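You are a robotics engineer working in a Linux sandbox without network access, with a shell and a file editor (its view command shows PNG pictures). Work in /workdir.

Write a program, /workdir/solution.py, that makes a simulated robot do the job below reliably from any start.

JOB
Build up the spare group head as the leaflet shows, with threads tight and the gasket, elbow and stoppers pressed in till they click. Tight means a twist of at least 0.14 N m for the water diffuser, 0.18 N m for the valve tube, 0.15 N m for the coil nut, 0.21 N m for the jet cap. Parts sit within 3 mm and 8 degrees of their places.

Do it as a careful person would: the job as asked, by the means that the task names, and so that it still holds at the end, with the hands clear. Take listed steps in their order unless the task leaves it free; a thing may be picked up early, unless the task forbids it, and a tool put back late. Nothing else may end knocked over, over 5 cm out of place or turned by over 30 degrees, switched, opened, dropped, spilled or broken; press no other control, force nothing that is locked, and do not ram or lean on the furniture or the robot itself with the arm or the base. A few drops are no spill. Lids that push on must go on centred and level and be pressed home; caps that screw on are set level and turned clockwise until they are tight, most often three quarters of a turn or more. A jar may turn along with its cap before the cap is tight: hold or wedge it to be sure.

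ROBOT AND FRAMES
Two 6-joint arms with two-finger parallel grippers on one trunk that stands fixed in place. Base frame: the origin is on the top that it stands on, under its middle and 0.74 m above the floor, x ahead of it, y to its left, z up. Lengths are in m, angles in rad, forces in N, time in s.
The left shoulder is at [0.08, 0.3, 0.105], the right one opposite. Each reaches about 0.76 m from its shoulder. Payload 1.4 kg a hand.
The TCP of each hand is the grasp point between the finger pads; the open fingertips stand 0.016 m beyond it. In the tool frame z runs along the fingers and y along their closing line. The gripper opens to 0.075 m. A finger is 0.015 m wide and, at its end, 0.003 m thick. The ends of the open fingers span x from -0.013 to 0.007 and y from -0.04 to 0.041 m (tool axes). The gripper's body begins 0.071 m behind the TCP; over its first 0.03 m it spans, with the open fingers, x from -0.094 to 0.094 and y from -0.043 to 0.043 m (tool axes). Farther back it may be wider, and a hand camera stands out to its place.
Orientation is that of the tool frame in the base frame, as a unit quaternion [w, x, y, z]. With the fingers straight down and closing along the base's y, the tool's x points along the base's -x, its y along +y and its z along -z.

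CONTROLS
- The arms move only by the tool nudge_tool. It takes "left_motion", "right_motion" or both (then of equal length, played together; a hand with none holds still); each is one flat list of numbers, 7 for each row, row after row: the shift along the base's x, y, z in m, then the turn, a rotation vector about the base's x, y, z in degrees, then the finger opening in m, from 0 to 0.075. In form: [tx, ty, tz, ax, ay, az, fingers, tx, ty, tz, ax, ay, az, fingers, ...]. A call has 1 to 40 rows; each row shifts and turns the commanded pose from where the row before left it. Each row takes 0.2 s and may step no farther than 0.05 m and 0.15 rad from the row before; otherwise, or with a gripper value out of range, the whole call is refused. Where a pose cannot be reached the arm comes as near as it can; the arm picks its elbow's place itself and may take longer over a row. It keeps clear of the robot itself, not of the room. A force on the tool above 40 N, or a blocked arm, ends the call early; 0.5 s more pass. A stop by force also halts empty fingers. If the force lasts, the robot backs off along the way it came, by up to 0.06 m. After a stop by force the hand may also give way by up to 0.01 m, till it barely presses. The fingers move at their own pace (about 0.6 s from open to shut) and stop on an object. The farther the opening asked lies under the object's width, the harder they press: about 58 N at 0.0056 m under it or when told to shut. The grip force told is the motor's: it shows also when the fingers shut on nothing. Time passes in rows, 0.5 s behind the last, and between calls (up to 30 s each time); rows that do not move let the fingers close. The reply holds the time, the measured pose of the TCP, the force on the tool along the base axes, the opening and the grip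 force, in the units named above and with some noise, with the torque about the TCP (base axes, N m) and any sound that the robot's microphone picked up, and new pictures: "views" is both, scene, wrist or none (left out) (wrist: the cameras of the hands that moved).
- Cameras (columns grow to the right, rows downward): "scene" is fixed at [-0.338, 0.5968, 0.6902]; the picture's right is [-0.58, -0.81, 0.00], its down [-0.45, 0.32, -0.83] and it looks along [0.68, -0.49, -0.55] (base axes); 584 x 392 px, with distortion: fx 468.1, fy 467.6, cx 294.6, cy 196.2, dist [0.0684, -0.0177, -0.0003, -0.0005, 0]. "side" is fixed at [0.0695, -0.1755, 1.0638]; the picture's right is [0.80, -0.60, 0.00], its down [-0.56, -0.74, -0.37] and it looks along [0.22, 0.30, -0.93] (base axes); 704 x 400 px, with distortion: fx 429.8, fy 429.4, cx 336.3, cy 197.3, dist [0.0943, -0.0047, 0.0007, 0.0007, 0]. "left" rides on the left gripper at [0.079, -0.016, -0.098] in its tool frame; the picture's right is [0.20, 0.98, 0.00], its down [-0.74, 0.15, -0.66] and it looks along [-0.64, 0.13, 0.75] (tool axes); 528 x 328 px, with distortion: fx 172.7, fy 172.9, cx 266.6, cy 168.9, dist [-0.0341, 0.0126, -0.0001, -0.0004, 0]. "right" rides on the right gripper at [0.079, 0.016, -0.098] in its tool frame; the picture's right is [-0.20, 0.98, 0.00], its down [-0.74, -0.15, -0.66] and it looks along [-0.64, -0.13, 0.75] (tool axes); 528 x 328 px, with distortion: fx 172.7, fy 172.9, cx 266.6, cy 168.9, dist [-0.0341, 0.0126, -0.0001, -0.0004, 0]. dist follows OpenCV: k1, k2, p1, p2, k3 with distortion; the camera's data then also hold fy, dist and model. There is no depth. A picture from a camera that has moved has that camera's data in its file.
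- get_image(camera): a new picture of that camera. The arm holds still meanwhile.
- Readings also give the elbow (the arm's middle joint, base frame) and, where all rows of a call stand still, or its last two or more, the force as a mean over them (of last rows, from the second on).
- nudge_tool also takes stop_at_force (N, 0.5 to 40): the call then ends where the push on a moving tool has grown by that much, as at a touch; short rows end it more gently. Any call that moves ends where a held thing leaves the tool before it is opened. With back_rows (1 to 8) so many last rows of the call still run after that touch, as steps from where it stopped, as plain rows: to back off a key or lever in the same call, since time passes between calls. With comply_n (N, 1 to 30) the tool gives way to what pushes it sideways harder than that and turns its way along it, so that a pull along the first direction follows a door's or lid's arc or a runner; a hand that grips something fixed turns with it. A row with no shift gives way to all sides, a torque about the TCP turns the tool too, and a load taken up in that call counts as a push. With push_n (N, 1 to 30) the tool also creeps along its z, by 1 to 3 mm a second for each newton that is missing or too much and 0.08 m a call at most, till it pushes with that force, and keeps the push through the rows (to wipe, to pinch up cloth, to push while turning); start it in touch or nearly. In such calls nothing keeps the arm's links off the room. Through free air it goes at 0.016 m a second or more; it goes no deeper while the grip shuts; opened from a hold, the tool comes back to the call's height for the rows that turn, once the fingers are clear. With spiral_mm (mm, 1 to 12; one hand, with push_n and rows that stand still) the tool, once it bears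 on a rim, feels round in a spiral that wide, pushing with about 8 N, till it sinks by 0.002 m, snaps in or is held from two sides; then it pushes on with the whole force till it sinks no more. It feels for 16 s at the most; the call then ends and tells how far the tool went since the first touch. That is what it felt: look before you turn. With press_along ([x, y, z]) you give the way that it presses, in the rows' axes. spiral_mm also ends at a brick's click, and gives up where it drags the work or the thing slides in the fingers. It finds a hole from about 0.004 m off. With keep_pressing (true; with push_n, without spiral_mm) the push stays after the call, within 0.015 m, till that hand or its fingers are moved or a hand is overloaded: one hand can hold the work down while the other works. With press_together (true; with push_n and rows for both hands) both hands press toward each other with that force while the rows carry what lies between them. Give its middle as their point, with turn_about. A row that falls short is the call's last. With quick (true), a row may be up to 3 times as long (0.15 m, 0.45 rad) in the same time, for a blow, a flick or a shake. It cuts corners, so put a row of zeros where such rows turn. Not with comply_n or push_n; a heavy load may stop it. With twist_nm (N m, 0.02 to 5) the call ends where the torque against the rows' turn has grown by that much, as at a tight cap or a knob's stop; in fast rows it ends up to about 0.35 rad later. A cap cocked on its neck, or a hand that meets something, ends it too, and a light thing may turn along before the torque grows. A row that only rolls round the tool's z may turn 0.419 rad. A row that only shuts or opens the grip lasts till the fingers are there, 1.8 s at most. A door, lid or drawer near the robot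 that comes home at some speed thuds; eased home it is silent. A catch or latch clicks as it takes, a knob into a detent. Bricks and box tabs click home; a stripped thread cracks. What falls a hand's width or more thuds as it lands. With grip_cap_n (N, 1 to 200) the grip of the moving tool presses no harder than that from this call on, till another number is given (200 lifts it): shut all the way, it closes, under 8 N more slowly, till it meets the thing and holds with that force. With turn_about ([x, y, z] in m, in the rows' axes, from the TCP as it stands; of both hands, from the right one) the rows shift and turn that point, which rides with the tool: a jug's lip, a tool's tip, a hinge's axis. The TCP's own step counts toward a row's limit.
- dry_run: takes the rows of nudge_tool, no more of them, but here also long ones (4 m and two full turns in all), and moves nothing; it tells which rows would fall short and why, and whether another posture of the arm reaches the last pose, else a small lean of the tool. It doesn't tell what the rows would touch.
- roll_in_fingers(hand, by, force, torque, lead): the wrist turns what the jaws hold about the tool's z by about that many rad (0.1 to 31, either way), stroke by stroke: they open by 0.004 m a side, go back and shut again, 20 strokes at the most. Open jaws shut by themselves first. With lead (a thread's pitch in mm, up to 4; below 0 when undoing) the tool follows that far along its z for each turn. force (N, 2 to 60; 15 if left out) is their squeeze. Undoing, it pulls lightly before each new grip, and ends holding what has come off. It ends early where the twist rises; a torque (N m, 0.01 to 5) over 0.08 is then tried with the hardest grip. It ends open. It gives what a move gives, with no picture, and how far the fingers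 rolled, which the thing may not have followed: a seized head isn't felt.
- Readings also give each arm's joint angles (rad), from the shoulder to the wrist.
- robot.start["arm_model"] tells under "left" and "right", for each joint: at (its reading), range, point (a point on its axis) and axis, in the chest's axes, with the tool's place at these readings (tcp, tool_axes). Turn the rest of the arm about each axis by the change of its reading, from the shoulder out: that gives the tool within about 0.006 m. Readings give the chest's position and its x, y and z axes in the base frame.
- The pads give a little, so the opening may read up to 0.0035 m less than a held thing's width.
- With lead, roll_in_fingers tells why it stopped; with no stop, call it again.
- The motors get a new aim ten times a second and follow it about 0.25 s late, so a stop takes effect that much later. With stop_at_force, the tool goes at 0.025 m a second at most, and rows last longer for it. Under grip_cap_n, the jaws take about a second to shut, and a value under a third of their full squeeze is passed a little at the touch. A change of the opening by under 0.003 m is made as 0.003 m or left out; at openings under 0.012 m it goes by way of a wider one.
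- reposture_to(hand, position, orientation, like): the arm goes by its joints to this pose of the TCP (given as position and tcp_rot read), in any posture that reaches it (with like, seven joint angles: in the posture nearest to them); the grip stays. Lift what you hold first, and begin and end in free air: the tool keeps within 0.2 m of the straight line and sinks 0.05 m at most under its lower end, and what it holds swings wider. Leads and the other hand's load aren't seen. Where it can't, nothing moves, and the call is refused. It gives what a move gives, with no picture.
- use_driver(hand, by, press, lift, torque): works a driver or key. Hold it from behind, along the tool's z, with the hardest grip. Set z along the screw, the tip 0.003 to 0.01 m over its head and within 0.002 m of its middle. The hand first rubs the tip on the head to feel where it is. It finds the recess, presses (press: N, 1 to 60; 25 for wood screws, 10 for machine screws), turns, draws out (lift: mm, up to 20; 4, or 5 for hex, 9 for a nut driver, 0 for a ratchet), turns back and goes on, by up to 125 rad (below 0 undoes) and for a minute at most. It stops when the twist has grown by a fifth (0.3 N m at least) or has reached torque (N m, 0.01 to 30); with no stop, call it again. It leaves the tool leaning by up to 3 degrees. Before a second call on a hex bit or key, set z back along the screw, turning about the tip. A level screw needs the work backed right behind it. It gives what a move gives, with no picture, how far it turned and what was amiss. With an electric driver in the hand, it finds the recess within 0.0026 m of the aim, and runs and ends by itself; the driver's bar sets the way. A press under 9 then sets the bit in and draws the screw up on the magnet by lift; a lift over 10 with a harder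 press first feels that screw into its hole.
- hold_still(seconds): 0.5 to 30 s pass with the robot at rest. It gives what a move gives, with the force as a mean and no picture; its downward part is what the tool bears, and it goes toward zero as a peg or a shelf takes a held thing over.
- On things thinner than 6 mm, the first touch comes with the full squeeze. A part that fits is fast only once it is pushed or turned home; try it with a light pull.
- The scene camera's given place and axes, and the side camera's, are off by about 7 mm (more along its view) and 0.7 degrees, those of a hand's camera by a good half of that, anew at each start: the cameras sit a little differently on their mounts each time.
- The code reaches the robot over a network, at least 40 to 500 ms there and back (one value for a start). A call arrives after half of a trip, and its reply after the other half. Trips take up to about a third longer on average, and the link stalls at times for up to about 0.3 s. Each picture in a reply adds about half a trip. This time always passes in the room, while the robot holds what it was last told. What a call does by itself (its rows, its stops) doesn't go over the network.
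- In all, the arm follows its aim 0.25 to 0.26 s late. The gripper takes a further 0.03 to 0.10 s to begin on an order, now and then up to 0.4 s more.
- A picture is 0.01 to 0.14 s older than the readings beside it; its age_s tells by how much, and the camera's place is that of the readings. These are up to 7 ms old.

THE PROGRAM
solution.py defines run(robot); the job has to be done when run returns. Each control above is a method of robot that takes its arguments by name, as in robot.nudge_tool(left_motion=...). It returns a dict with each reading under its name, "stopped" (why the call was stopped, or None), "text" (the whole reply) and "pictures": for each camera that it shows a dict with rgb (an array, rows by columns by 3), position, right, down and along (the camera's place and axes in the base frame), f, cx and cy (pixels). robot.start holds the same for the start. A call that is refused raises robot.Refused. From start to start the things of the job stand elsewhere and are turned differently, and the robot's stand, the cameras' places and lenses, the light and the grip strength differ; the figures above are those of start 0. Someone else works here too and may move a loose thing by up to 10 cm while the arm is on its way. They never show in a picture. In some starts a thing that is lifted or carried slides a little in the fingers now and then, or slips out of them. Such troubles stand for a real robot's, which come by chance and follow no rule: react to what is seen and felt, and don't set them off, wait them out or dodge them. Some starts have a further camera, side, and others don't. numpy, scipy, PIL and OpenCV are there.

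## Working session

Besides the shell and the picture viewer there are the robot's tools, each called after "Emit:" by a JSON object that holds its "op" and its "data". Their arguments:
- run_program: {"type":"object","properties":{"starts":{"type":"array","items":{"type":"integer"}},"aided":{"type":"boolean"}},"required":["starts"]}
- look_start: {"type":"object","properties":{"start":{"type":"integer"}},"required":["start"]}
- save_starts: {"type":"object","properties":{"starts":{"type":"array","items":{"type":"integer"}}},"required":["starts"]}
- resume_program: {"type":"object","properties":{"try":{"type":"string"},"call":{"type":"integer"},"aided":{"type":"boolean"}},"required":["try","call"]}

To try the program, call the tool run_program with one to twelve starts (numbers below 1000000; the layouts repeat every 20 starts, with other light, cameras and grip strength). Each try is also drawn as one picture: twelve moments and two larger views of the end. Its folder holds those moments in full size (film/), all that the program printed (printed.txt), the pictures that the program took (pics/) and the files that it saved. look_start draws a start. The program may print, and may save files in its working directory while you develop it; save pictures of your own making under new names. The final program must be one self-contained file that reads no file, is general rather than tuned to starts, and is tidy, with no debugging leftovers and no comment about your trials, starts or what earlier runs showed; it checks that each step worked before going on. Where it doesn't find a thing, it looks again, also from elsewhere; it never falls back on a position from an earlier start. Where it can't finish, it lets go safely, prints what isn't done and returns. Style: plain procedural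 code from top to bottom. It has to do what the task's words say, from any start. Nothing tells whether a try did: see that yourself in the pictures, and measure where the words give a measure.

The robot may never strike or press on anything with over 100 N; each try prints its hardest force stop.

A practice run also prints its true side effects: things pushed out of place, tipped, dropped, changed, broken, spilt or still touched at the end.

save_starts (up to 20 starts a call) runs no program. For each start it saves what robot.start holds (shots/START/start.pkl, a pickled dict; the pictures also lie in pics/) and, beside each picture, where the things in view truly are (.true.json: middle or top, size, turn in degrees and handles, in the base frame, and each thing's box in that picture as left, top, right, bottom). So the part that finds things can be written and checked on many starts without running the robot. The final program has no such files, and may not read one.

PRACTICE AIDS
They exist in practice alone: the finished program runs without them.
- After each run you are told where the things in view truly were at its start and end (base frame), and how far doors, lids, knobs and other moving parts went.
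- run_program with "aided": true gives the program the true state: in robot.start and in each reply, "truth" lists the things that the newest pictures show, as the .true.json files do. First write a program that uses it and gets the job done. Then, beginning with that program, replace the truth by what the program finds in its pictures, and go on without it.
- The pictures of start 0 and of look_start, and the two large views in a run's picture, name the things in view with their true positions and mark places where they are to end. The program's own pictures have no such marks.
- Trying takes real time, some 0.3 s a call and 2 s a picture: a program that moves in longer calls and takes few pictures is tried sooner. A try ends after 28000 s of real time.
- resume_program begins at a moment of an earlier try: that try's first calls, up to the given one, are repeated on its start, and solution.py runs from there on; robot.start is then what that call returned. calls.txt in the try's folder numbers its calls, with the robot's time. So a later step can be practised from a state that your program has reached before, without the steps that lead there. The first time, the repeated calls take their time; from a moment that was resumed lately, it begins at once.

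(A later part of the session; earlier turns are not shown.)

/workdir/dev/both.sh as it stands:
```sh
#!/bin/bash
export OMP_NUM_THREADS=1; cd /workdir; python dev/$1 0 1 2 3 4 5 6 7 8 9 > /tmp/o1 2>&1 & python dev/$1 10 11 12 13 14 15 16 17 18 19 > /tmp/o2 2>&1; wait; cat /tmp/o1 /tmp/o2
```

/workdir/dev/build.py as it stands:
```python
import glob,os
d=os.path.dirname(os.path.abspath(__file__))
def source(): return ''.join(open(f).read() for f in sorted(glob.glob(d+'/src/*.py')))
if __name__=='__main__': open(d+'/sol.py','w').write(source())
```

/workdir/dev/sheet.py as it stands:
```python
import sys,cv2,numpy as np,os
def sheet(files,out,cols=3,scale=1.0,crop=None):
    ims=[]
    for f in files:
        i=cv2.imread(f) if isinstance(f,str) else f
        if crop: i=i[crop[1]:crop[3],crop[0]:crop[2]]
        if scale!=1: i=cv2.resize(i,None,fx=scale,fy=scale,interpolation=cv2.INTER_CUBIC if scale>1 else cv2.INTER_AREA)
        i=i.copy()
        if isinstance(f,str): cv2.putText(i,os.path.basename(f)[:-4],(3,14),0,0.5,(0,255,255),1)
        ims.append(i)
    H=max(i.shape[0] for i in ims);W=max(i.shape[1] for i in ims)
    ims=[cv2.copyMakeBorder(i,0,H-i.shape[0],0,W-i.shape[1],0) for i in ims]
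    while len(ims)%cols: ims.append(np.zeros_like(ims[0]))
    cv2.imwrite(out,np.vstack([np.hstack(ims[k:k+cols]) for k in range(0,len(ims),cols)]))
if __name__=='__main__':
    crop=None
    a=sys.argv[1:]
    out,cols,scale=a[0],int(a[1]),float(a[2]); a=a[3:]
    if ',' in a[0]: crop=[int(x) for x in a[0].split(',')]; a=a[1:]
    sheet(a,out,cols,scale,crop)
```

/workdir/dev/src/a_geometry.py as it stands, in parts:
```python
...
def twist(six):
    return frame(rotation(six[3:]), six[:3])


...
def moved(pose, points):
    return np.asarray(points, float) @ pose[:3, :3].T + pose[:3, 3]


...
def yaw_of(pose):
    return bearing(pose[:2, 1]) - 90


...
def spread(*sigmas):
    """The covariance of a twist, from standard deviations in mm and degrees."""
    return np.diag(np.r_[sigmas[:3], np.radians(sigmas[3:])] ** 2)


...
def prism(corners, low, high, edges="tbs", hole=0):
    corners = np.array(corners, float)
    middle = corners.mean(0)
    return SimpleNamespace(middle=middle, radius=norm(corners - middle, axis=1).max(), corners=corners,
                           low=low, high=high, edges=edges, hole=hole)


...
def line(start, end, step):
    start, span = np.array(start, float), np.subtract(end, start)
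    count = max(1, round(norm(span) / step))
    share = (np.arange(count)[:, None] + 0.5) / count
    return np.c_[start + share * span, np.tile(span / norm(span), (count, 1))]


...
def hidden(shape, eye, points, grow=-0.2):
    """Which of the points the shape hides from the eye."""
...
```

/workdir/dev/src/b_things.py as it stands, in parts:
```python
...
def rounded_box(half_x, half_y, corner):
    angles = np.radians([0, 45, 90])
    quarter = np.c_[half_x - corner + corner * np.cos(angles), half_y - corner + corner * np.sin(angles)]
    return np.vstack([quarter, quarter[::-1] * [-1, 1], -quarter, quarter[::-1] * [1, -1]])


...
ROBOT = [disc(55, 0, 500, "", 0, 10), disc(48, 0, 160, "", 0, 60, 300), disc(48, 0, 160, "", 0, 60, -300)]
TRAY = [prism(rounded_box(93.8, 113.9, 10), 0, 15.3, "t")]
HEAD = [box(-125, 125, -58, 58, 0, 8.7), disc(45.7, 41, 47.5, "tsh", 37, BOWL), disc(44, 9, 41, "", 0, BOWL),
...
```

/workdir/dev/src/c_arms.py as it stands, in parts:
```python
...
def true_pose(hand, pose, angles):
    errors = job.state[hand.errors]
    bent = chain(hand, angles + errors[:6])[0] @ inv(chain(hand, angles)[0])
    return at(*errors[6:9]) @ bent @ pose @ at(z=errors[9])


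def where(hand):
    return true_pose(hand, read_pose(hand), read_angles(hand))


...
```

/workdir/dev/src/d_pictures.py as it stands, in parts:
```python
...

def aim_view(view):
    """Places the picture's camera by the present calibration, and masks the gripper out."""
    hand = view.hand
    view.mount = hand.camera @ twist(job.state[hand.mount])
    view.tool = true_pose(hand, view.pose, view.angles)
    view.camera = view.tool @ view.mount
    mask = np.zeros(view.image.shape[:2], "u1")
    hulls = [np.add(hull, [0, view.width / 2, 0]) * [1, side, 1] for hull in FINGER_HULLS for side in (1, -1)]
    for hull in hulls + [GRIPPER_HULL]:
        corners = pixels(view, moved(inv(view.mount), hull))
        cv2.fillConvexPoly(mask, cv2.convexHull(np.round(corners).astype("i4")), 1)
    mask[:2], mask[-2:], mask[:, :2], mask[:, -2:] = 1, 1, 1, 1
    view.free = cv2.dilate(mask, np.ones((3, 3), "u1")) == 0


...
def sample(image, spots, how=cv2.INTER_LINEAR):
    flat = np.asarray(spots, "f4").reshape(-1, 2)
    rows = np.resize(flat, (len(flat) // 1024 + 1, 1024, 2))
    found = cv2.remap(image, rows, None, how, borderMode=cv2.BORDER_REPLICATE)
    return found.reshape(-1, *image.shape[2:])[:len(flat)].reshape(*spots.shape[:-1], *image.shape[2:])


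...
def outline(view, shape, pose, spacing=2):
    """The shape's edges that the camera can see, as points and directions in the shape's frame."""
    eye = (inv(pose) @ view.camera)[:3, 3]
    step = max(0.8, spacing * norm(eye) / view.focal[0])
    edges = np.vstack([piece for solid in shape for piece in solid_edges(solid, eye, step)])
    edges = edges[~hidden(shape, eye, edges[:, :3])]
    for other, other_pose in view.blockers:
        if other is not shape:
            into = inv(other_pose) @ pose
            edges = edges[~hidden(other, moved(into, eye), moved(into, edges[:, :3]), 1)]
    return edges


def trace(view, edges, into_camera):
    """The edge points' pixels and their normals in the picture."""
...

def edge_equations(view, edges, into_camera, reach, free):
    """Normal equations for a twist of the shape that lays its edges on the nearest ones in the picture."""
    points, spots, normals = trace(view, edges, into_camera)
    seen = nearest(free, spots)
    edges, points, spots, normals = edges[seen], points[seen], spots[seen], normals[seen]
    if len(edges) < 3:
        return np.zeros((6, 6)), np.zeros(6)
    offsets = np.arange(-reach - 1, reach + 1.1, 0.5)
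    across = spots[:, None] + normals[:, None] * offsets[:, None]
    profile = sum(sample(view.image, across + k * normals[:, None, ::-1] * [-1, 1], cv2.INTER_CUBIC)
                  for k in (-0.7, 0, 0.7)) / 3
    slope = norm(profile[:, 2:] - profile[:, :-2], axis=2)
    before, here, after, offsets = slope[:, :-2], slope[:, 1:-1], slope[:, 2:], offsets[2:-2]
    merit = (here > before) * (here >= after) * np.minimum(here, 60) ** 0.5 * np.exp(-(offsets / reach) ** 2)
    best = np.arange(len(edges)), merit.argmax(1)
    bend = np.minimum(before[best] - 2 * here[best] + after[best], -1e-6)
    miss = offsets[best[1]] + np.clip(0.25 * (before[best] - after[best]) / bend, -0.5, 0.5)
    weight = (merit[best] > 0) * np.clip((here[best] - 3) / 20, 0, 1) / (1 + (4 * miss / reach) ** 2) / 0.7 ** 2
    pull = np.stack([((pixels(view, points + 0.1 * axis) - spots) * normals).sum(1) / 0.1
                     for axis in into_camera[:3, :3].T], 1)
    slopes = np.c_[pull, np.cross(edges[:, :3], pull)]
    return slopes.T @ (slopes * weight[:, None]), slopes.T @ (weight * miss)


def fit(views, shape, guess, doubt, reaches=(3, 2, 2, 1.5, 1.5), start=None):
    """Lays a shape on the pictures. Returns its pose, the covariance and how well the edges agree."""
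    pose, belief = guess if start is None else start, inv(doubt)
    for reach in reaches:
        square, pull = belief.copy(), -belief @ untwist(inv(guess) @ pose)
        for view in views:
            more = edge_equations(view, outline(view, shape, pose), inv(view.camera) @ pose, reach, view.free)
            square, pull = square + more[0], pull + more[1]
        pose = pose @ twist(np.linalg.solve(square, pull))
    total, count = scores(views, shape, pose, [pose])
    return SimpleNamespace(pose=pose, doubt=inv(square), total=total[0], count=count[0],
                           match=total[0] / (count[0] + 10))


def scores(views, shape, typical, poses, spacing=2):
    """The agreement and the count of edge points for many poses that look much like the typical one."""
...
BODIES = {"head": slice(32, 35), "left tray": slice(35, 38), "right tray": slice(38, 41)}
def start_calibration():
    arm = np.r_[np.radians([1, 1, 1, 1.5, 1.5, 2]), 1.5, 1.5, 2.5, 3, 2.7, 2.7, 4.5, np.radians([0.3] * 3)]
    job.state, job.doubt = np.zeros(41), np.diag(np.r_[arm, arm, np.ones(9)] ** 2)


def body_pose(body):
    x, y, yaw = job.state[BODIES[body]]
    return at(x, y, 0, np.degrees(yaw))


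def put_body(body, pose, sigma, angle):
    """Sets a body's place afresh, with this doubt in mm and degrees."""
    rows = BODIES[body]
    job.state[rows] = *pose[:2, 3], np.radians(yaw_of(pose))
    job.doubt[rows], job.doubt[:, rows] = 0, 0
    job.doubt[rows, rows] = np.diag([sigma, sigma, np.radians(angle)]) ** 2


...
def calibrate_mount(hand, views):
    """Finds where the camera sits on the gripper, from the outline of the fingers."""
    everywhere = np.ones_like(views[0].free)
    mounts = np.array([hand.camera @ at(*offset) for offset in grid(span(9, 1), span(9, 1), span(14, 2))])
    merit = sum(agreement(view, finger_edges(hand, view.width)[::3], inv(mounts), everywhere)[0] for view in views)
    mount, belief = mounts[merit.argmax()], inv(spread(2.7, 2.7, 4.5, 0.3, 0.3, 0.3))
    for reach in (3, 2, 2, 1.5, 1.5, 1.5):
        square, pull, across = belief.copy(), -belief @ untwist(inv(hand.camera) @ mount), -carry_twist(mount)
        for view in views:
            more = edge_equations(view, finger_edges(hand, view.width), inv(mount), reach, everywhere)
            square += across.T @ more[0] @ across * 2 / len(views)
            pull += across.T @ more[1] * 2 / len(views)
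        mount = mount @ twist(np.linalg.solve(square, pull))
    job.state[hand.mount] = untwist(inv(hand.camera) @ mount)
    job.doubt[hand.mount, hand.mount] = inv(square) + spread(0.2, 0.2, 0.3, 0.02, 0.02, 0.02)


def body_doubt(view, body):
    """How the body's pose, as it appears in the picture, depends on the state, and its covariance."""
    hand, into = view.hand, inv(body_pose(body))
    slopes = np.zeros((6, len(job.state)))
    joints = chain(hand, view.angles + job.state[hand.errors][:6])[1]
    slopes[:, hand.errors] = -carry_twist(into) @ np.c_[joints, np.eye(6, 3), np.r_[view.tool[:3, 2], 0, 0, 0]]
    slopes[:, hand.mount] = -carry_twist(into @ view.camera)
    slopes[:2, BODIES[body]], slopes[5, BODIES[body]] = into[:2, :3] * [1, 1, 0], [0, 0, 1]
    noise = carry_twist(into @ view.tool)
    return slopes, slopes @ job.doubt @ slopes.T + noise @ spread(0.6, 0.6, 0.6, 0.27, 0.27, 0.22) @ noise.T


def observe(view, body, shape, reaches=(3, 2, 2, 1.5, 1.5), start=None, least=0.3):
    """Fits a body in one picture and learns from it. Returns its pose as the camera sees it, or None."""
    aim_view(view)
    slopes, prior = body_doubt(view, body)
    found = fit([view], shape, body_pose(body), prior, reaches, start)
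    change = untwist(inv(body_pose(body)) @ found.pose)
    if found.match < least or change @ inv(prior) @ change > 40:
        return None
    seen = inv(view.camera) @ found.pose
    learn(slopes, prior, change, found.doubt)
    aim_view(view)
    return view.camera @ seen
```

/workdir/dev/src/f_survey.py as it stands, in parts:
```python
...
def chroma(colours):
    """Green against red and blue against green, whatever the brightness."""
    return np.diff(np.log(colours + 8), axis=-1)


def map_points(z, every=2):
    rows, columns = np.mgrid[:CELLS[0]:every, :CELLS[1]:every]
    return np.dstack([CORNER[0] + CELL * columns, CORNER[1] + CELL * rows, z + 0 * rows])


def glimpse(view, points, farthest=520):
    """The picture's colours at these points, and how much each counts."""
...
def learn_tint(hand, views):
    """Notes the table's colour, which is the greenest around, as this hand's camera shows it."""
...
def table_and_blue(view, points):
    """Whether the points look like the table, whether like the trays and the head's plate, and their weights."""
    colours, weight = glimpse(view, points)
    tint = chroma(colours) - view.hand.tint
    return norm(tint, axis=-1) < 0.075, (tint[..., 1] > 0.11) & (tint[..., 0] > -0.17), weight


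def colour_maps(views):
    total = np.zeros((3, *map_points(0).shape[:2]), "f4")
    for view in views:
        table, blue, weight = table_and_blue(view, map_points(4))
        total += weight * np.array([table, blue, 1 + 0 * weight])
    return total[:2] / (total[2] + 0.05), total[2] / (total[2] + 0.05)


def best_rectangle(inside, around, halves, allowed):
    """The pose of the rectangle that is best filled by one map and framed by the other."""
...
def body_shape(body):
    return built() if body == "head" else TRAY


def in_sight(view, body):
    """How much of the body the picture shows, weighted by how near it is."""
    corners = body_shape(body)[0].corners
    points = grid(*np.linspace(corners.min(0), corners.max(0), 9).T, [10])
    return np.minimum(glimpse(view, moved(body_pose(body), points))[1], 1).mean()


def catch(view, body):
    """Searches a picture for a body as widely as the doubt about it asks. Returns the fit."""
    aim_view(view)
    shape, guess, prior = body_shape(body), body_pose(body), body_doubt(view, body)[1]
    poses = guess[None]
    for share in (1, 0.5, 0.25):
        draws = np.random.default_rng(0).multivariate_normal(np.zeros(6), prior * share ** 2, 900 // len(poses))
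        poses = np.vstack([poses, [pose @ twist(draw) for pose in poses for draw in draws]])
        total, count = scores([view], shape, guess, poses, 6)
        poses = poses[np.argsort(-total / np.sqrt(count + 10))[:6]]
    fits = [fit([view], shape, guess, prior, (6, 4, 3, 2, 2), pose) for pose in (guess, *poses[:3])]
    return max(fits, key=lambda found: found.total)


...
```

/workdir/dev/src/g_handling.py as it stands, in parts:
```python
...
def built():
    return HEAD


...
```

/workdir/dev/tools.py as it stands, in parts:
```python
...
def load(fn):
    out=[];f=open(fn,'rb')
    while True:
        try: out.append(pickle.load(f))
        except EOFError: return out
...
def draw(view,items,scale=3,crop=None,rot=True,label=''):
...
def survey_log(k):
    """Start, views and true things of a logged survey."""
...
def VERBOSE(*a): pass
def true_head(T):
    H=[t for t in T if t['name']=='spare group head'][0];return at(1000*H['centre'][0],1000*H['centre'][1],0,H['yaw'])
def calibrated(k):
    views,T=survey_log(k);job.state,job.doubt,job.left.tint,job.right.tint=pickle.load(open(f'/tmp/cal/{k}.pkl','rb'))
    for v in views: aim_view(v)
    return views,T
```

View /tmp/a.png

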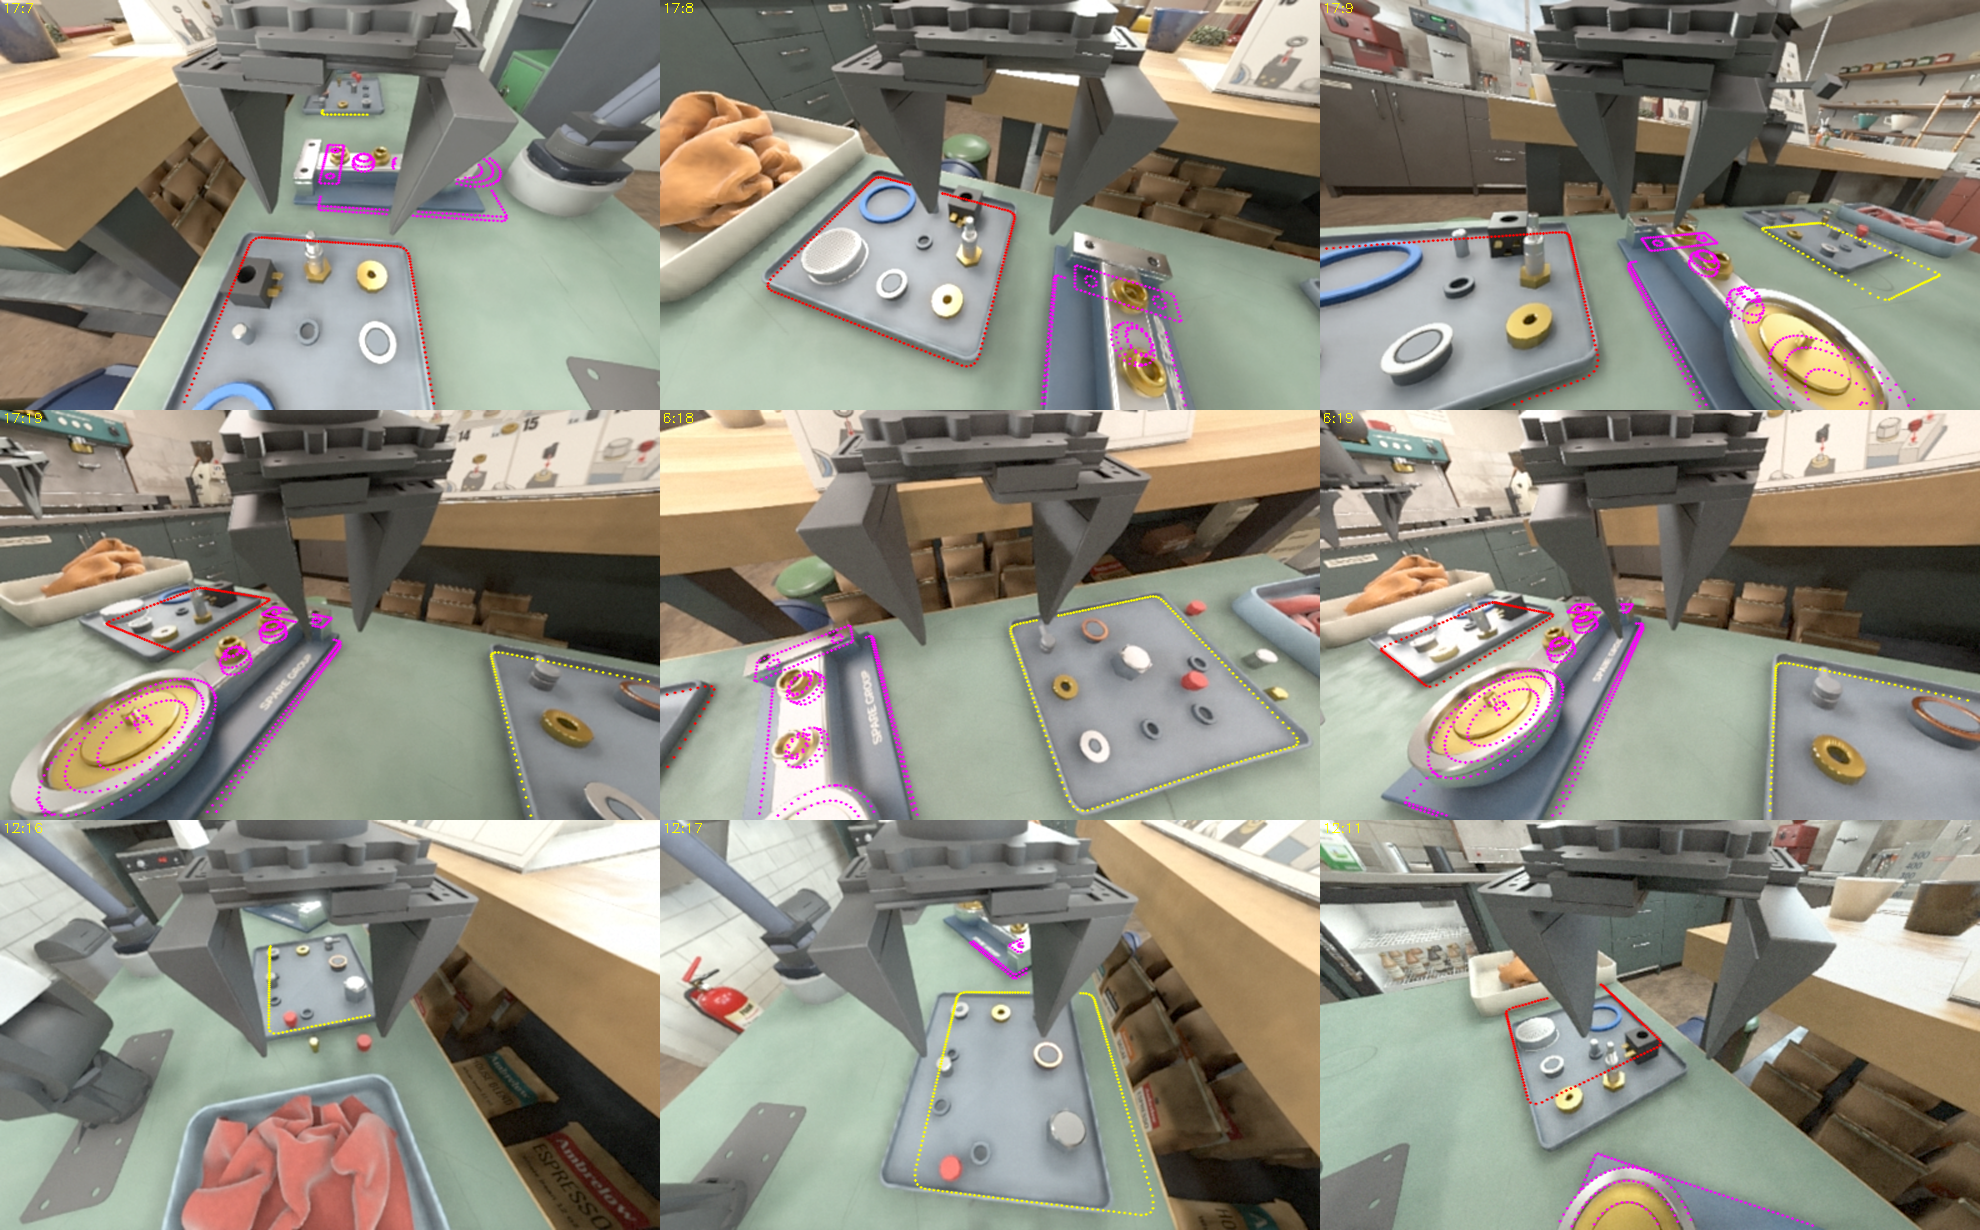

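```bash
cd /workdir; cp -r dev/src dev/src_old1; python - <<'EOF'
import re
p='dev/src/d_pictures.py';s=open(p).read()
s=s.replace('''def edge_equations(view, edges, into_camera, reach, free):
    """Normal equations for a twist of the shape that lays its edges on the nearest ones in the picture."""''',
'''def silhouette(view, shape, pose):
    """Where the shape's first solid borders on the table, as the camera sees it: points on the table."""
    eye, solid = (inv(pose) @ view.camera)[:3, 3], shape[0]
    top = eye[:2] + (solid.corners - eye[:2]) * eye[2] / (eye[2] - solid.high)
    foot = solid.corners - np.sign(solid.corners) * (TAPER if shape is TRAY else 0)
    hull = cv2.convexHull(np.vstack([top, foot]).astype("f4"))[:, 0]
    step = 3 * norm(eye) / view.focal[0]
    edges = np.vstack([line([*a, 0], [*b, 0], step) for a, b in zip(np.roll(hull, 1, 0), hull) if norm(a - b) > 2])
    return unblocked(view, shape, pose, edges[~hidden(shape[1:], eye, edges[:, :3], 2)])


def edge_equations(view, image, edges, into_camera, reach, free):
    """Normal equations for a twist of the shape that lays its edges on the nearest ones in the image, and the
    number of edge points that found one. In an image of one channel only edges that rise outward count."""''')
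s=s.replace('''    edges = edges[~hidden(shape, eye, edges[:, :3])]
    for other''','''    return unblocked(view, shape, pose, edges[~hidden(shape, eye, edges[:, :3])])


def unblocked(view, shape, pose, edges):
    eye = (inv(pose) @ view.camera)[:3, 3]
    for other''')
s=s.replace('''        return np.zeros((6, 6)), np.zeros(6)
''','''        return np.zeros((6, 6)), np.zeros(6), 0, 0
''')
s=s.replace('''sample(view.image, across + k''','''sample(image, across + k''')
s=s.replace('''    slope = norm(profile[:, 2:] - profile[:, :-2], axis=2)
''','''    slope = profile[:, 2:] - profile[:, :-2]
    slope = norm(slope, axis=2) if image.ndim == 3 else np.maximum(slope, 0)
''')
s=s.replace('''    return slopes.T @ (slopes * weight[:, None]), slopes.T @ (weight * miss)
''','''    return slopes.T @ (slopes * weight[:, None]), slopes.T @ (weight * miss), weight.sum() * 0.7 ** 2, len(edges)


def by_edges(view, shape, pose, reach):
    return edge_equations(view, view.image, outline(view, shape, pose), inv(view.camera) @ pose, reach, view.free)


def by_colour(view, shape, pose, reach):
    return edge_equations(view, view.table, silhouette(view, shape, pose), inv(view.camera) @ pose, reach, view.free)
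''')
s=s.replace("more = edge_equations(view, outline(view, shape, pose), inv(view.camera) @ pose, reach, view.free)","more = by_edges(view, shape, pose, reach)")
s=s.replace("edge_equations(view, finger_edges","edge_equations(view, view.image, finger_edges")
open(p,'w').write(s)
p='dev/src/b_things.py';s=open(p).read()
s=s.replace('''TRAY = [prism(rounded_box(93.8, 113.9, 10), 0, 15.3, "t")]''','''TRAY, TAPER = [prism(rounded_box(96, 116, 10), 0, 15, "t")], 5''')
open(p,'w').write(s)
p='dev/src/f_survey.py';s=open(p).read()
s=s[:s.index('def catch(')]+'''def note_table(view):
    """Adds to the view an image of how much each pixel looks like the table."""
    tint = chroma(cv2.GaussianBlur(view.image, (0, 0), 0.7)) - view.hand.tint
    view.table = (150 * np.clip(1.2 - norm(tint, axis=2) / 0.17, 0, 1)).astype("f4")


def adjust(views, bodies, method, reaches):
    """Fits the calibration and the bodies' places to all the pictures at once."""
    belief, before = inv(job.doubt), job.state
    for reach in reaches:
        square, pull = belief.copy(), belief @ (before - job.state)
        for view in views:
            place_view(view)
            for body in bodies:
                if in_sight(view, body) > 0.05:
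                    slopes, noise = body_doubt(view, body)
                    more = method(view, body_shape(body), body_pose(body), reach)
                    share = slopes.T @ inv(more[0] @ noise + np.eye(6) * max(1, reach / 2) ** 2 * 4)
                    square, pull = square + share @ more[0] @ slopes, pull + share @ more[1]
        job.state = job.state + np.linalg.solve(square, pull)
    job.doubt = inv(square)
    for view in views:
        place_view(view)


def likeness(views, body, pose, method):
    """How well a body that is put at this pose can be laid on the three pictures that show it best."""
    total = 0
    put_body(body, pose, 10, 4)
    for view in sorted(views, key=lambda view: -in_sight(view, body))[:3]:
        slopes, noise = body_doubt(view, body)
        total += fit([view], body_shape(body), pose, slopes @ job.doubt @ slopes.T + noise, (25, 20, 12, 8, 5, 3), method=method).total
    return total


def find_bodies(views, bodies):
    """Finds these bodies afresh: roughly by their colours, then exactly by their edges."""
    (table, blue), known = colour_maps(views)
    points, filled = map_points(0), known - table + blue / 2
    near = (points[..., 0] > 150) & (points[..., 0] < 420)
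    for body, side in (("left tray", 1), ("right tray", -1), ("head", 0)):
        if body in bodies:
            allowed = near & (side * points[..., 1] > 60 if side else np.abs(points[..., 1]) < 300)
            rough = best_rectangle(blue if side else filled, table, body_shape(body)[0].corners.max(0), allowed)
            ways = [rough, rough @ at(yaw=90)][:1 + abs(side)]
            put_body(body, max(ways, key=lambda pose: likeness(views, body, pose, by_colour)), 15, 6)
        filled[(np.abs(moved(inv(body_pose(body)), points)[..., :2]) < TRAY[0].corners.max(0)).all(2)] = 0
    adjust(views, bodies, by_colour, (30, 25, 20, 15, 10, 7, 5, 4, 3))
    if "head" in bodies:
        near = [view for view in views if in_sight(view, "head") > 0.15]
        ways = [sum(fit([view], built(), body_pose("head") @ at(yaw=yaw), spread(2, 2, 2, 0.5, 0.5, 0.5)).total
                    for view in near) for yaw in (0, 180)]
        job.state[BODIES["head"]][2] += np.pi * np.argmax(ways)
        VERBOSE(ways)
        adjust(near, ["head"], by_edges, (3, 2, 2))
    for view in views:
        place_view(view)
'''
open(p,'w').write(s)
p='dev/src/d_pictures.py';s=open(p).read()
s=s.replace('''    """Places the picture's camera by the present calibration, and masks the gripper out."""
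    hand = view.hand
    view.mount = hand.camera @ twist(job.state[hand.mount])
    view.tool = true_pose(hand, view.pose, view.angles)
    view.camera = view.tool @ view.mount
''','''    """Places the picture's camera by the present calibration, and masks the gripper out."""
    place_view(view)
''')
s=s.replace('''def aim_view(view):''','''def place_view(view):
    view.mount = view.hand.camera @ twist(job.state[view.hand.mount])
    view.tool = true_pose(view.hand, view.pose, view.angles)
    view.camera = view.tool @ view.mount


def aim_view(view):''')
s=s.replace("reaches=(3, 2, 2, 1.5, 1.5), start=None):\n    \"\"\"Lays","reaches=(3, 2, 2, 1.5, 1.5), start=None, method=by_edges):\n    \"\"\"Lays")
s=s.replace("more = by_edges(view, shape, pose, reach)\n            square","more = method(view, shape, pose, reach)\n            square")
s=s.replace('''    total, count = scores(views, shape, pose, [pose])
    return SimpleNamespace(pose=pose, doubt=inv(square), total=total[0], count=count[0],
                           match=total[0] / (count[0] + 10))''','''    if method is by_edges:
        total, count = np.ravel(scores(views, shape, pose, [pose]))
    else:
        total, count = more[2:]
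    return SimpleNamespace(pose=pose, doubt=inv(square), total=total, count=count, match=total / (count + 10))''')
s=s.replace('''    """How the body's pose, as it appears in the picture, depends on the state, and its covariance."""''','''    """How the body's pose, as it appears in the picture, depends on the state, and its covariance besides."""''')
s=s.replace("return slopes, slopes @ job.doubt @ slopes.T + noise @ spread","return slopes, noise @ spread")
s=s.replace('''    slopes, prior = body_doubt(view, body)
''','''    slopes, noise = body_doubt(view, body)
    prior = slopes @ job.doubt @ slopes.T + noise
''')
open(p,'w').write(s)
EOF
cat > dev/t16.py <<'EOF'
import sys; sys.path.insert(0,'/workdir/dev')
import tools,time
from tools import *
os.makedirs('/tmp/cal',exist_ok=True)
for k in map(int,sys.argv[1:]):
    views,T=survey_log(k);t0=time.process_time();out=[]
    tools.VERBOSE=lambda w:out.append(np.round(w))
    for h in(job.left,job.right):
        own=[v for v in views if v.hand is h];calibrate_mount(h,own[1:6])
        for v in own: aim_view(v)
        learn_tint(h,own)
        for v in own: note_table(v)
    find_bodies(views,BODIES)
    t0=time.process_time()-t0
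    e=inv(true_head(T))@body_pose('head')
    res=[];bad=[]
    for b in BODIES:
        for i,v in enumerate(views):
            if in_sight(v,b)>.25:
                f=fit([v],body_shape(b),body_pose(b),spread(3,3,3,1,1,1),(5,4,3,3),method=by_colour);d=(inv(v.camera)@f.pose)[:3,3],(inv(v.camera)@body_pose(b))[:3,3];res.append(norm(d[0]-d[1]))
                if f.match<.35: bad.append('%s%d:%d'%(b[0],i,100*f.match))
    print(k,'t%.0f'%t0,'head err',e[:2,3].round(1),'%.1f'%yaw_of(e),*[np.r_[body_pose(b)[:2,3],yaw_of(body_pose(b))].round() for b in list(BODIES)[1:]],'res %.1f/%.1f'%(np.median(res),max(res)),*out,bad,flush=True)
    pickle.dump((job.state,job.doubt,job.left.tint,job.right.tint),open(f'/tmp/cal/{k}.pkl','wb'))
EOF
sed -i 's/    for v in views: aim_view(v)\n    return views,T//' dev/tools.py; python - <<'EOF'
p='/workdir/dev/tools.py';s=open(p).read()
s=s.replace("    for v in views: aim_view(v)\n    return views,T","    for v in views: aim_view(v);note_table(v)\n    return views,T");open(p,'w').write(s)
EOF
cat > /tmp/x.py <<'EOF'
import sys; sys.path.insert(0,'/workdir/dev')
from tools import *
views,T=calibrated(0);v=views[1];b='left tray'
E=silhouette(v,TRAY,body_pose(b));p,s,n=trace(v,E,inv(v.camera)@body_pose(b));print((sample(v.table,s+6*n)-sample(v.table,s-6*n)).mean())
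EOF
python /tmp/x.py
```

```text
0.0
```

```bash
cd /workdir; sed -i 's/v=views\[1\]/v=views[2]/' /tmp/x.py; python /tmp/x.py
```

```text
87.63725
```

```bash
cd /workdir; time dev/both.sh t16.py
```

```text
0 t5 head err [-1.7 -0.4] -0.3 [303. 379.  -0.] [ 301. -197.   -0.] res 1.5/3.2 [1022. 2084.] []
1 t4 head err [-7.6 -0.1] 0.8 [290. 283.   1.] [ 297. -294.    1.] res 1.5/5.1 [2099.  942.] []
2 t5 head err [ 0.1 -3.5] -0.5 [300. 317.   3.] [ 301. -250.   -0.] res 1.5/3.2 [2529. 1355.] []
3 t4 head err [8.7 2.4] -0.4 [292. 328.   0.] [ 292. -248.    0.] res 1.6/3.7 [ 754. 1877.] []
4 t4 head err [ 6.6 -7.9] -2.0 [320. 421.  -2.] [ 300. -155.   -2.] res 1.7/3.8 [2045. 1018.] []
5 t4 head err [-3.8 -0.8] 0.2 [247. 276.  -0.] [ 247. -299.   -0.] res 1.2/3.1 [1820.  718.] []
6 t4 head err [-6.7  4.3] 1.0 [239. 280.   1.] [ 246. -294.    0.] res 1.3/3.8 [1554.  775.] []
7 t4 head err [-0.1  2.8] -0.1 [305. 327.  -1.] [ 302. -249.   -0.] res 1.5/4.8 [1034. 2412.] []
8 t5 head err [-2.2  2.2] 0.6 [299. 430.   0.] [ 302. -145.    0.] res 1.4/3.8 [2595. 1222.] []
9 t5 head err [-1.6 -4.8] -1.8 [309. 423.  -2.] [ 294. -153.   -1.] res 1.5/4.4 [2352. 1055.] []
10 t4 head err [-4.3  6.3] 0.8 [288. 329.   3.] [ 297. -244.    1.] res 1.2/3.0 [2179. 1041.] []
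11 t4 head err [1.1 3.7] 0.3 [303. 381.   0.] [ 304. -195.   -1.] res 1.8/7.5 [1750.  759.] []
12 t4 head err [ -6.7 -12.9] -0.1 [290. 444.  -1.] [ 283. -152. -180.] res 1.4/4.4 [2240. 1042.] []
13 t4 head err [-1.3 -2.4] 0.5 [293. 327.   5.] [ 307. -244.    1.] res 1.2/3.4 [ 722. 1772.] []
14 t5 head err [ 0.4 -3.8] 0.7 [295. 332.   1.] [ 306. -244.    1.] res 1.3/2.9 [ 975. 2006.] []
15 t4 head err [-0.5 -3.5] -1.0 [307. 323.  -1.] [ 297. -251.   -1.] res 1.5/3.7 [1982.  833.] []
16 t4 head err [0.8 2.3] -0.9 [305. 324.  -1.] [ 295. -251.   -1.] res 1.6/3.8 [ 853. 1904.] []
17 t4 head err [ 3.5 -7.3] -2.2 [316. 217.  -2.] [ 288. -358.   -2.] res 1.8/4.3 [1469.  770.] []
18 t5 head err [7.2 1.1] -0.7 [299. 323.  -1.] [ 292. -253.   -1.] res 1.6/2.9 [ 932. 1974.] []
19 t4 head err [8.1 4.6] -1.3 [296. 366.   2.] [ 287. -200.   -1.] res 1.5/4.0 [ 645. 1682.] []
real	0m51.007s
user	1m39.711s
sys	0m0.342s
```

```bash
cd /workdir; cat > dev/t19.py <<'EOF'
import sys; sys.path.insert(0,'/workdir/dev')
import tools,time
from tools import *
R=[]
for k in map(int,sys.argv[1:]):
    views,T=calibrated(k);S=job.state.copy();start_calibration();D=job.doubt.copy()
    pre=job.state.copy();cal=pickle.load(open(f'/tmp/cal/{k}.pkl','rb'))
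    for h in(job.left,job.right): pre[h.mount]=S[h.mount];D[h.mount,h.mount]=cal[1][h.mount,h.mount]
    pre[32:]=S[32:];D[32:,32:]=np.diag([30,30,1]*3)**2
    B=inv(D);job.state=S
    # joint solve with tray dimensions as four more unknowns
    p=np.array([96,116,5,15.])
    for it in range(7):
        sq=np.zeros((45,45));pl=np.zeros(45);sq[:41,:41]=B;pl[:41]=B@(pre-job.state);sq[41:,41:]=np.diag([.01,.01,.01,100]);
        tools.TRAY[0].corners=rounded_box(p[0],p[1],10);tools.TAPER=p[2];tools.TRAY[0].high=p[3]
        for v in views:
            place_view(v)
            for b in BODIES:
                if in_sight(v,b)<.1: continue
                sl,nz=body_doubt(v,b);P=body_pose(b);into=inv(v.camera)@P
                if b=='head':
                    H,g=by_edges(v,HEAD,P,2)[:2];sh=sl.T@inv(H@nz+4*np.eye(6));sq[:41,:41]+=sh@H@sl;pl[:41]+=sh@g;continue
                E=silhouette(v,TRAY,P);eye=inv(into)[:3,3];H=np.zeros((10,10));g=np.zeros(10)
                for ax in(0,1):
                    for sg in(1,-1):
                        m=(np.abs(E[:,4-ax])>.999)&(sg*(E[:,ax]-np.where(True,0,0))>0)
                        if m.sum()<4: continue
                        foot=abs(abs(E[m,ax].mean())-(p[ax]-p[2]))<.05
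                        h6,g6=edge_equations(v,v.table,E[m],into,3,v.free)[:2]
                        J=np.zeros((6,10));J[:,:6]=np.eye(6);J[ax,6+ax]=sg*(1 if foot else eye[2]/(eye[2]-p[3]))
                        if foot: J[ax,8]=-sg
                        H+=J.T@h6@J;g+=J.T@g6
                N=np.zeros((10,10));N[:6,:6]=nz;SL=np.zeros((10,45));SL[:6,:41]=sl;SL[6:,41:]=np.eye(4)
                sh=SL.T@inv(H@N+4*np.eye(10));sq+=sh@H@SL;pl+=sh@g
        d=np.linalg.solve(sq,pl);job.state=job.state+d[:41];p+=d[41:]
    e=inv(true_head(T))@body_pose('head')
    print(k,p,np.sqrt(np.diag(inv(sq)))[41:44],e[:2,3],'%.1f'%yaw_of(e),flush=True)
EOF
dev/both.sh t19.py
```

```text
0 [ 95.23 115.95   4.06  15.  ] [0.16 0.19 0.37] [-2.13 -0.21] -0.3
1 [ 95.21 116.34   4.41  15.  ] [0.14 0.16 0.46] [-7.53 -0.53] 0.8
2 [ 95.68 116.61   4.9   15.  ] [0.15 0.16 0.5 ] [-0.09 -4.66] -0.5
3 [ 95.6  116.1    3.87  15.  ] [0.15 0.17 0.36] [9.49 2.71] -0.3
4 [ 95.35 116.4    5.09  15.  ] [0.17 0.19 0.39] [ 7.1  -9.03] -2.2
5 [ 95.53 116.07   5.08  15.  ] [0.15 0.18 0.63] [-4.44 -0.46] 0.1
6 [ 95.44 116.01   5.03  15.  ] [0.15 0.18 0.62] [-7.16  4.6 ] 1.1
7 [ 95.58 116.13   3.98  15.  ] [0.15 0.16 0.41] [0.   2.58] -0.2
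8 [ 95.7  116.21   5.1   15.  ] [0.17 0.21 0.44] [-2.76  1.95] 0.6
9 [ 95.47 116.26   4.28  15.  ] [0.17 0.2  0.41] [-0.8  -5.31] -1.9
10 [ 95.65 116.1    4.24  15.  ] [0.14 0.16 0.37] [-4.18  6.87] 1.0
11 [ 95.32 115.76   4.67  15.  ] [0.16 0.19 0.42] [1.06 2.9 ] 0.1
12 [ 95.61 116.     4.19  15.  ] [0.18 0.28 0.49] [ -7.34 -13.81] 0.1
13 [ 95.47 116.06   4.12  15.  ] [0.15 0.17 0.38] [-1.3  -3.09] 0.5
14 [ 95.71 116.41   4.31  15.  ] [0.15 0.17 0.38] [-0.09 -4.23] 1.1
15 [ 95.41 116.09   4.77  15.  ] [0.15 0.17 0.41] [-0.38 -4.27] -1.1
16 [ 95.66 116.31   4.43  15.  ] [0.16 0.18 0.41] [0.08 2.67] -1.0
17 [ 95.56 116.16   5.6   15.  ] [0.16 0.18 0.46] [ 4.19 -8.54] -2.7
18 [ 95.28 116.15   4.37  15.  ] [0.15 0.17 0.4 ] [7.56 0.28] -0.5
19 [ 95.29 115.95   4.79  15.  ] [0.16 0.19 0.44] [7.92 5.29] -1.3
```

```bash
cd /workdir; sed -i 's/rounded_box(96, 116, 10), 0, 15, "t")\], 5/rounded_box(95.5, 116.1, 10), 0, 15, "")], 4.5/' dev/src/b_things.py; dev/both.sh t16.py > /dev/null; cat > dev/t20.py <<'EOF'
import sys; sys.path.insert(0,'/workdir/dev')
from tools import *
ims=[]
for k in map(int,sys.argv[1:]):
    views,T=calibrated(k)
    ims+=[draw(views[i],[],1.2,label=f'{k}:{i}') for i in (2,3,5,12,13,15)]
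sheet(ims,'/tmp/a.png',3)
EOF
python dev/t20.py 12 16
```

```text
(no output)
```

View /tmp/a.png

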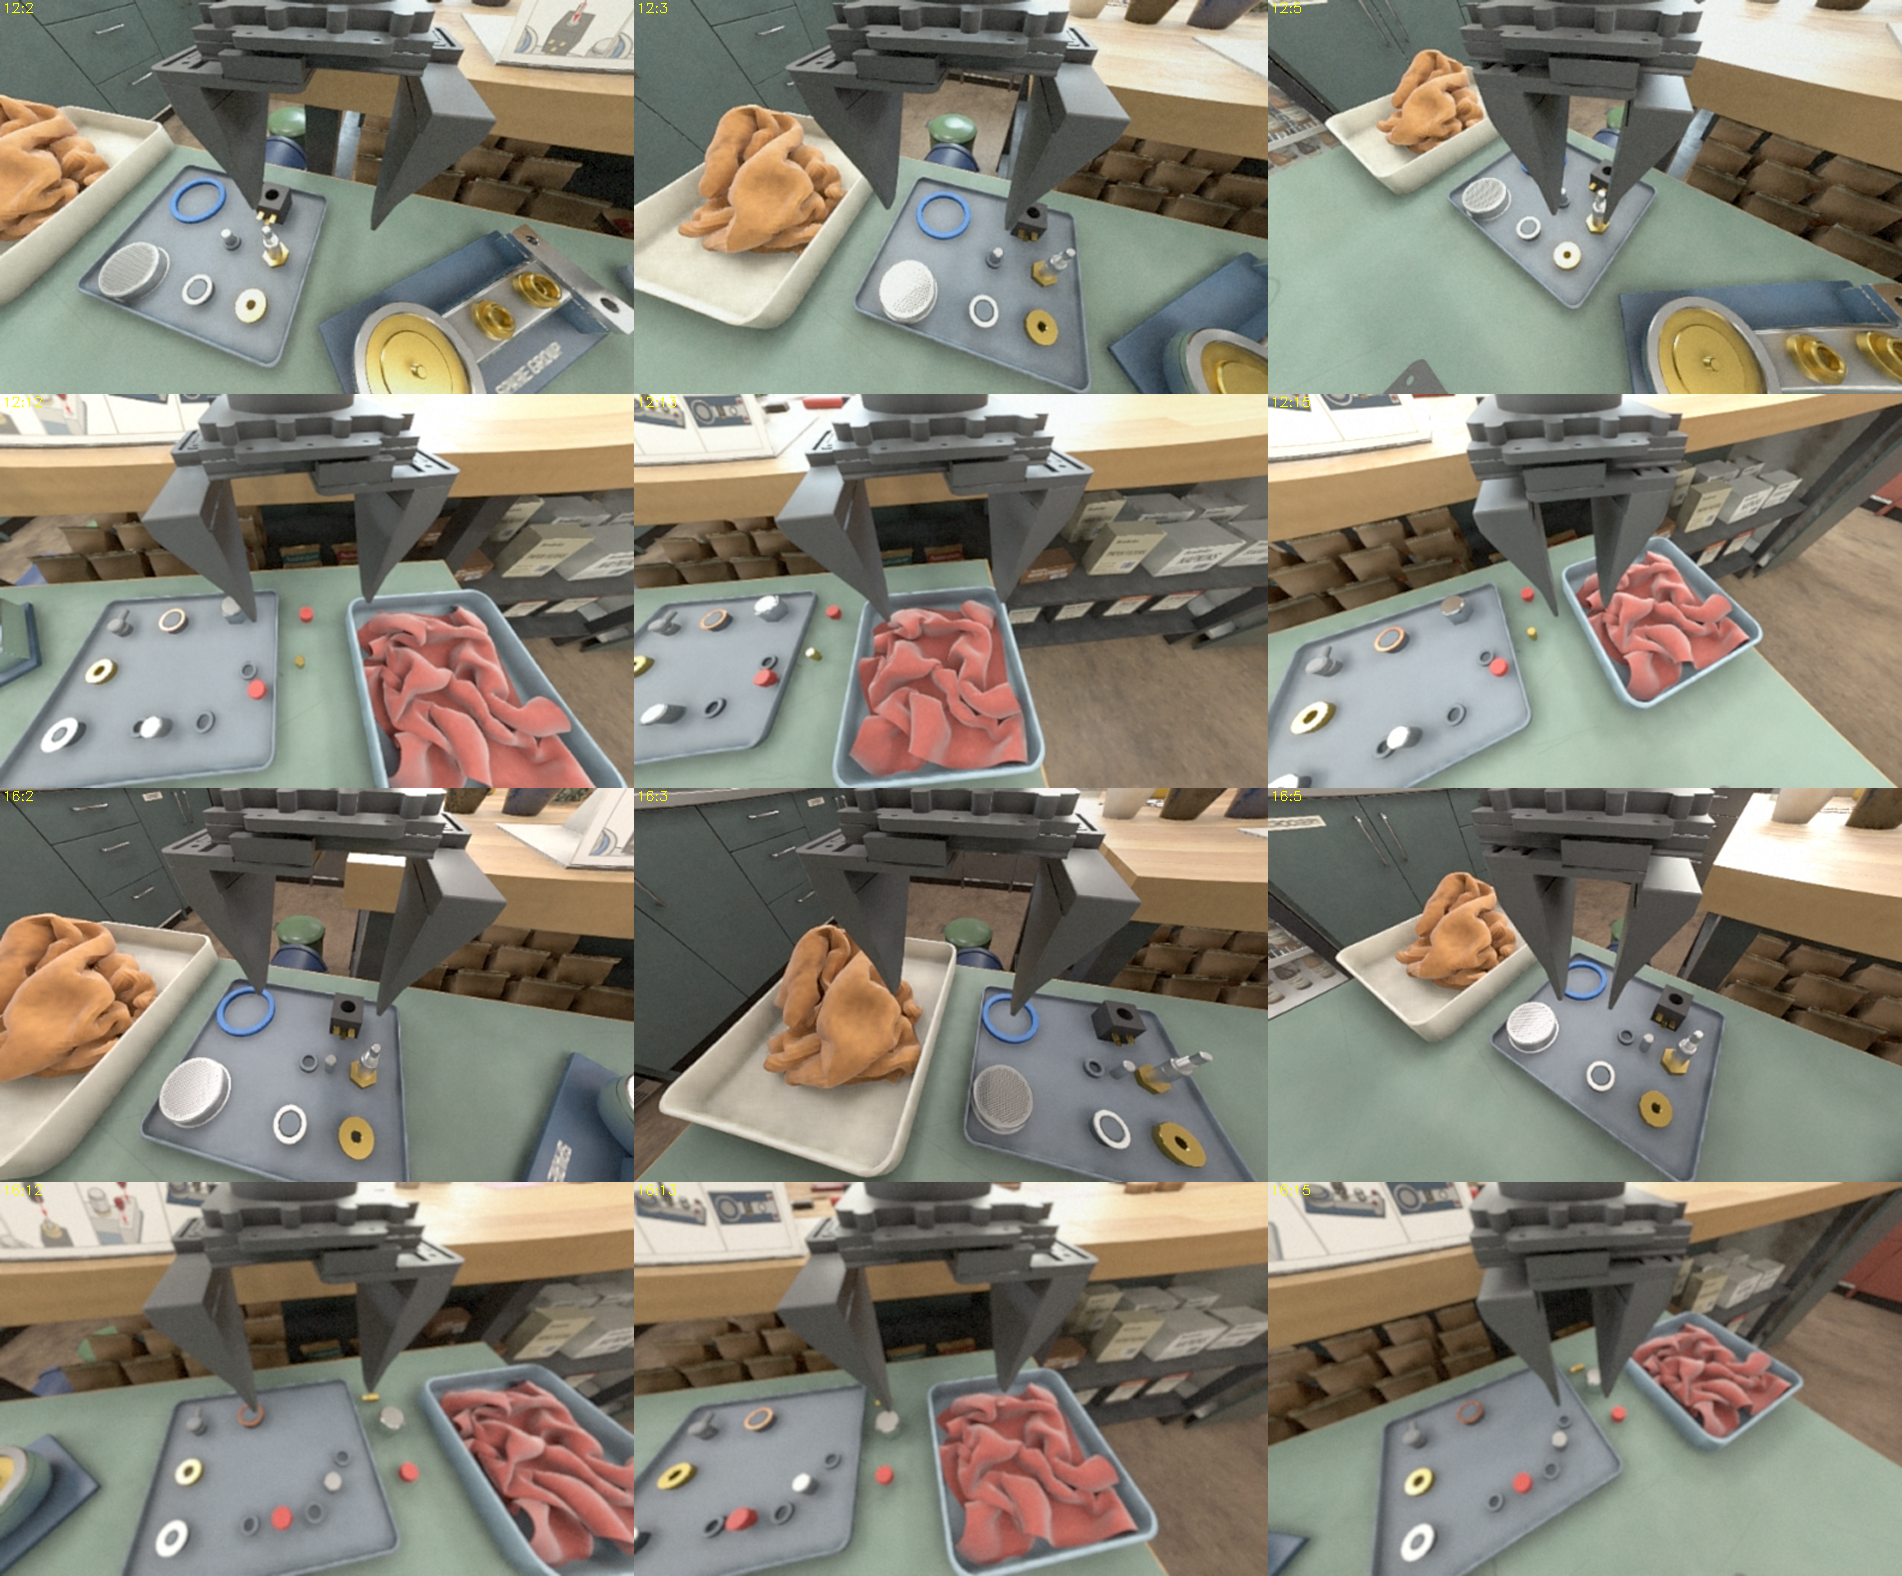

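```bash
cd /workdir; cat > dev/t21.py <<'EOF'
import sys; sys.path.insert(0,'/workdir/dev')
from tools import *
ims=[]
for k in map(int,sys.argv[1:]):
    views,T=calibrated(k);P=map_points(0,1)[:,100:380]
    tot=np.zeros(P.shape[:2]);W=tot.copy();C=np.zeros((*P.shape[:2],3));best=tot.copy()
    for v in views:
        t,b,w=table_and_blue(v,P);c,_=glimpse(v,P);C+=c*(w**2)[...,None];W+=w**2;tot+=t*np.minimum(w,.5)
    im=(C/(W[...,None]+1e-6))[...,::-1].astype('u1');m=np.clip(tot*255,0,255).astype('u1')
    ims.append(np.hstack([im,cv2.cvtColor(m,cv2.COLOR_GRAY2BGR)])[::-1])
sheet(ims,'/tmp/a.png',4)
EOF
python dev/t21.py 0 5 8 12 16 17 19 4
```

```text
(no output)
```

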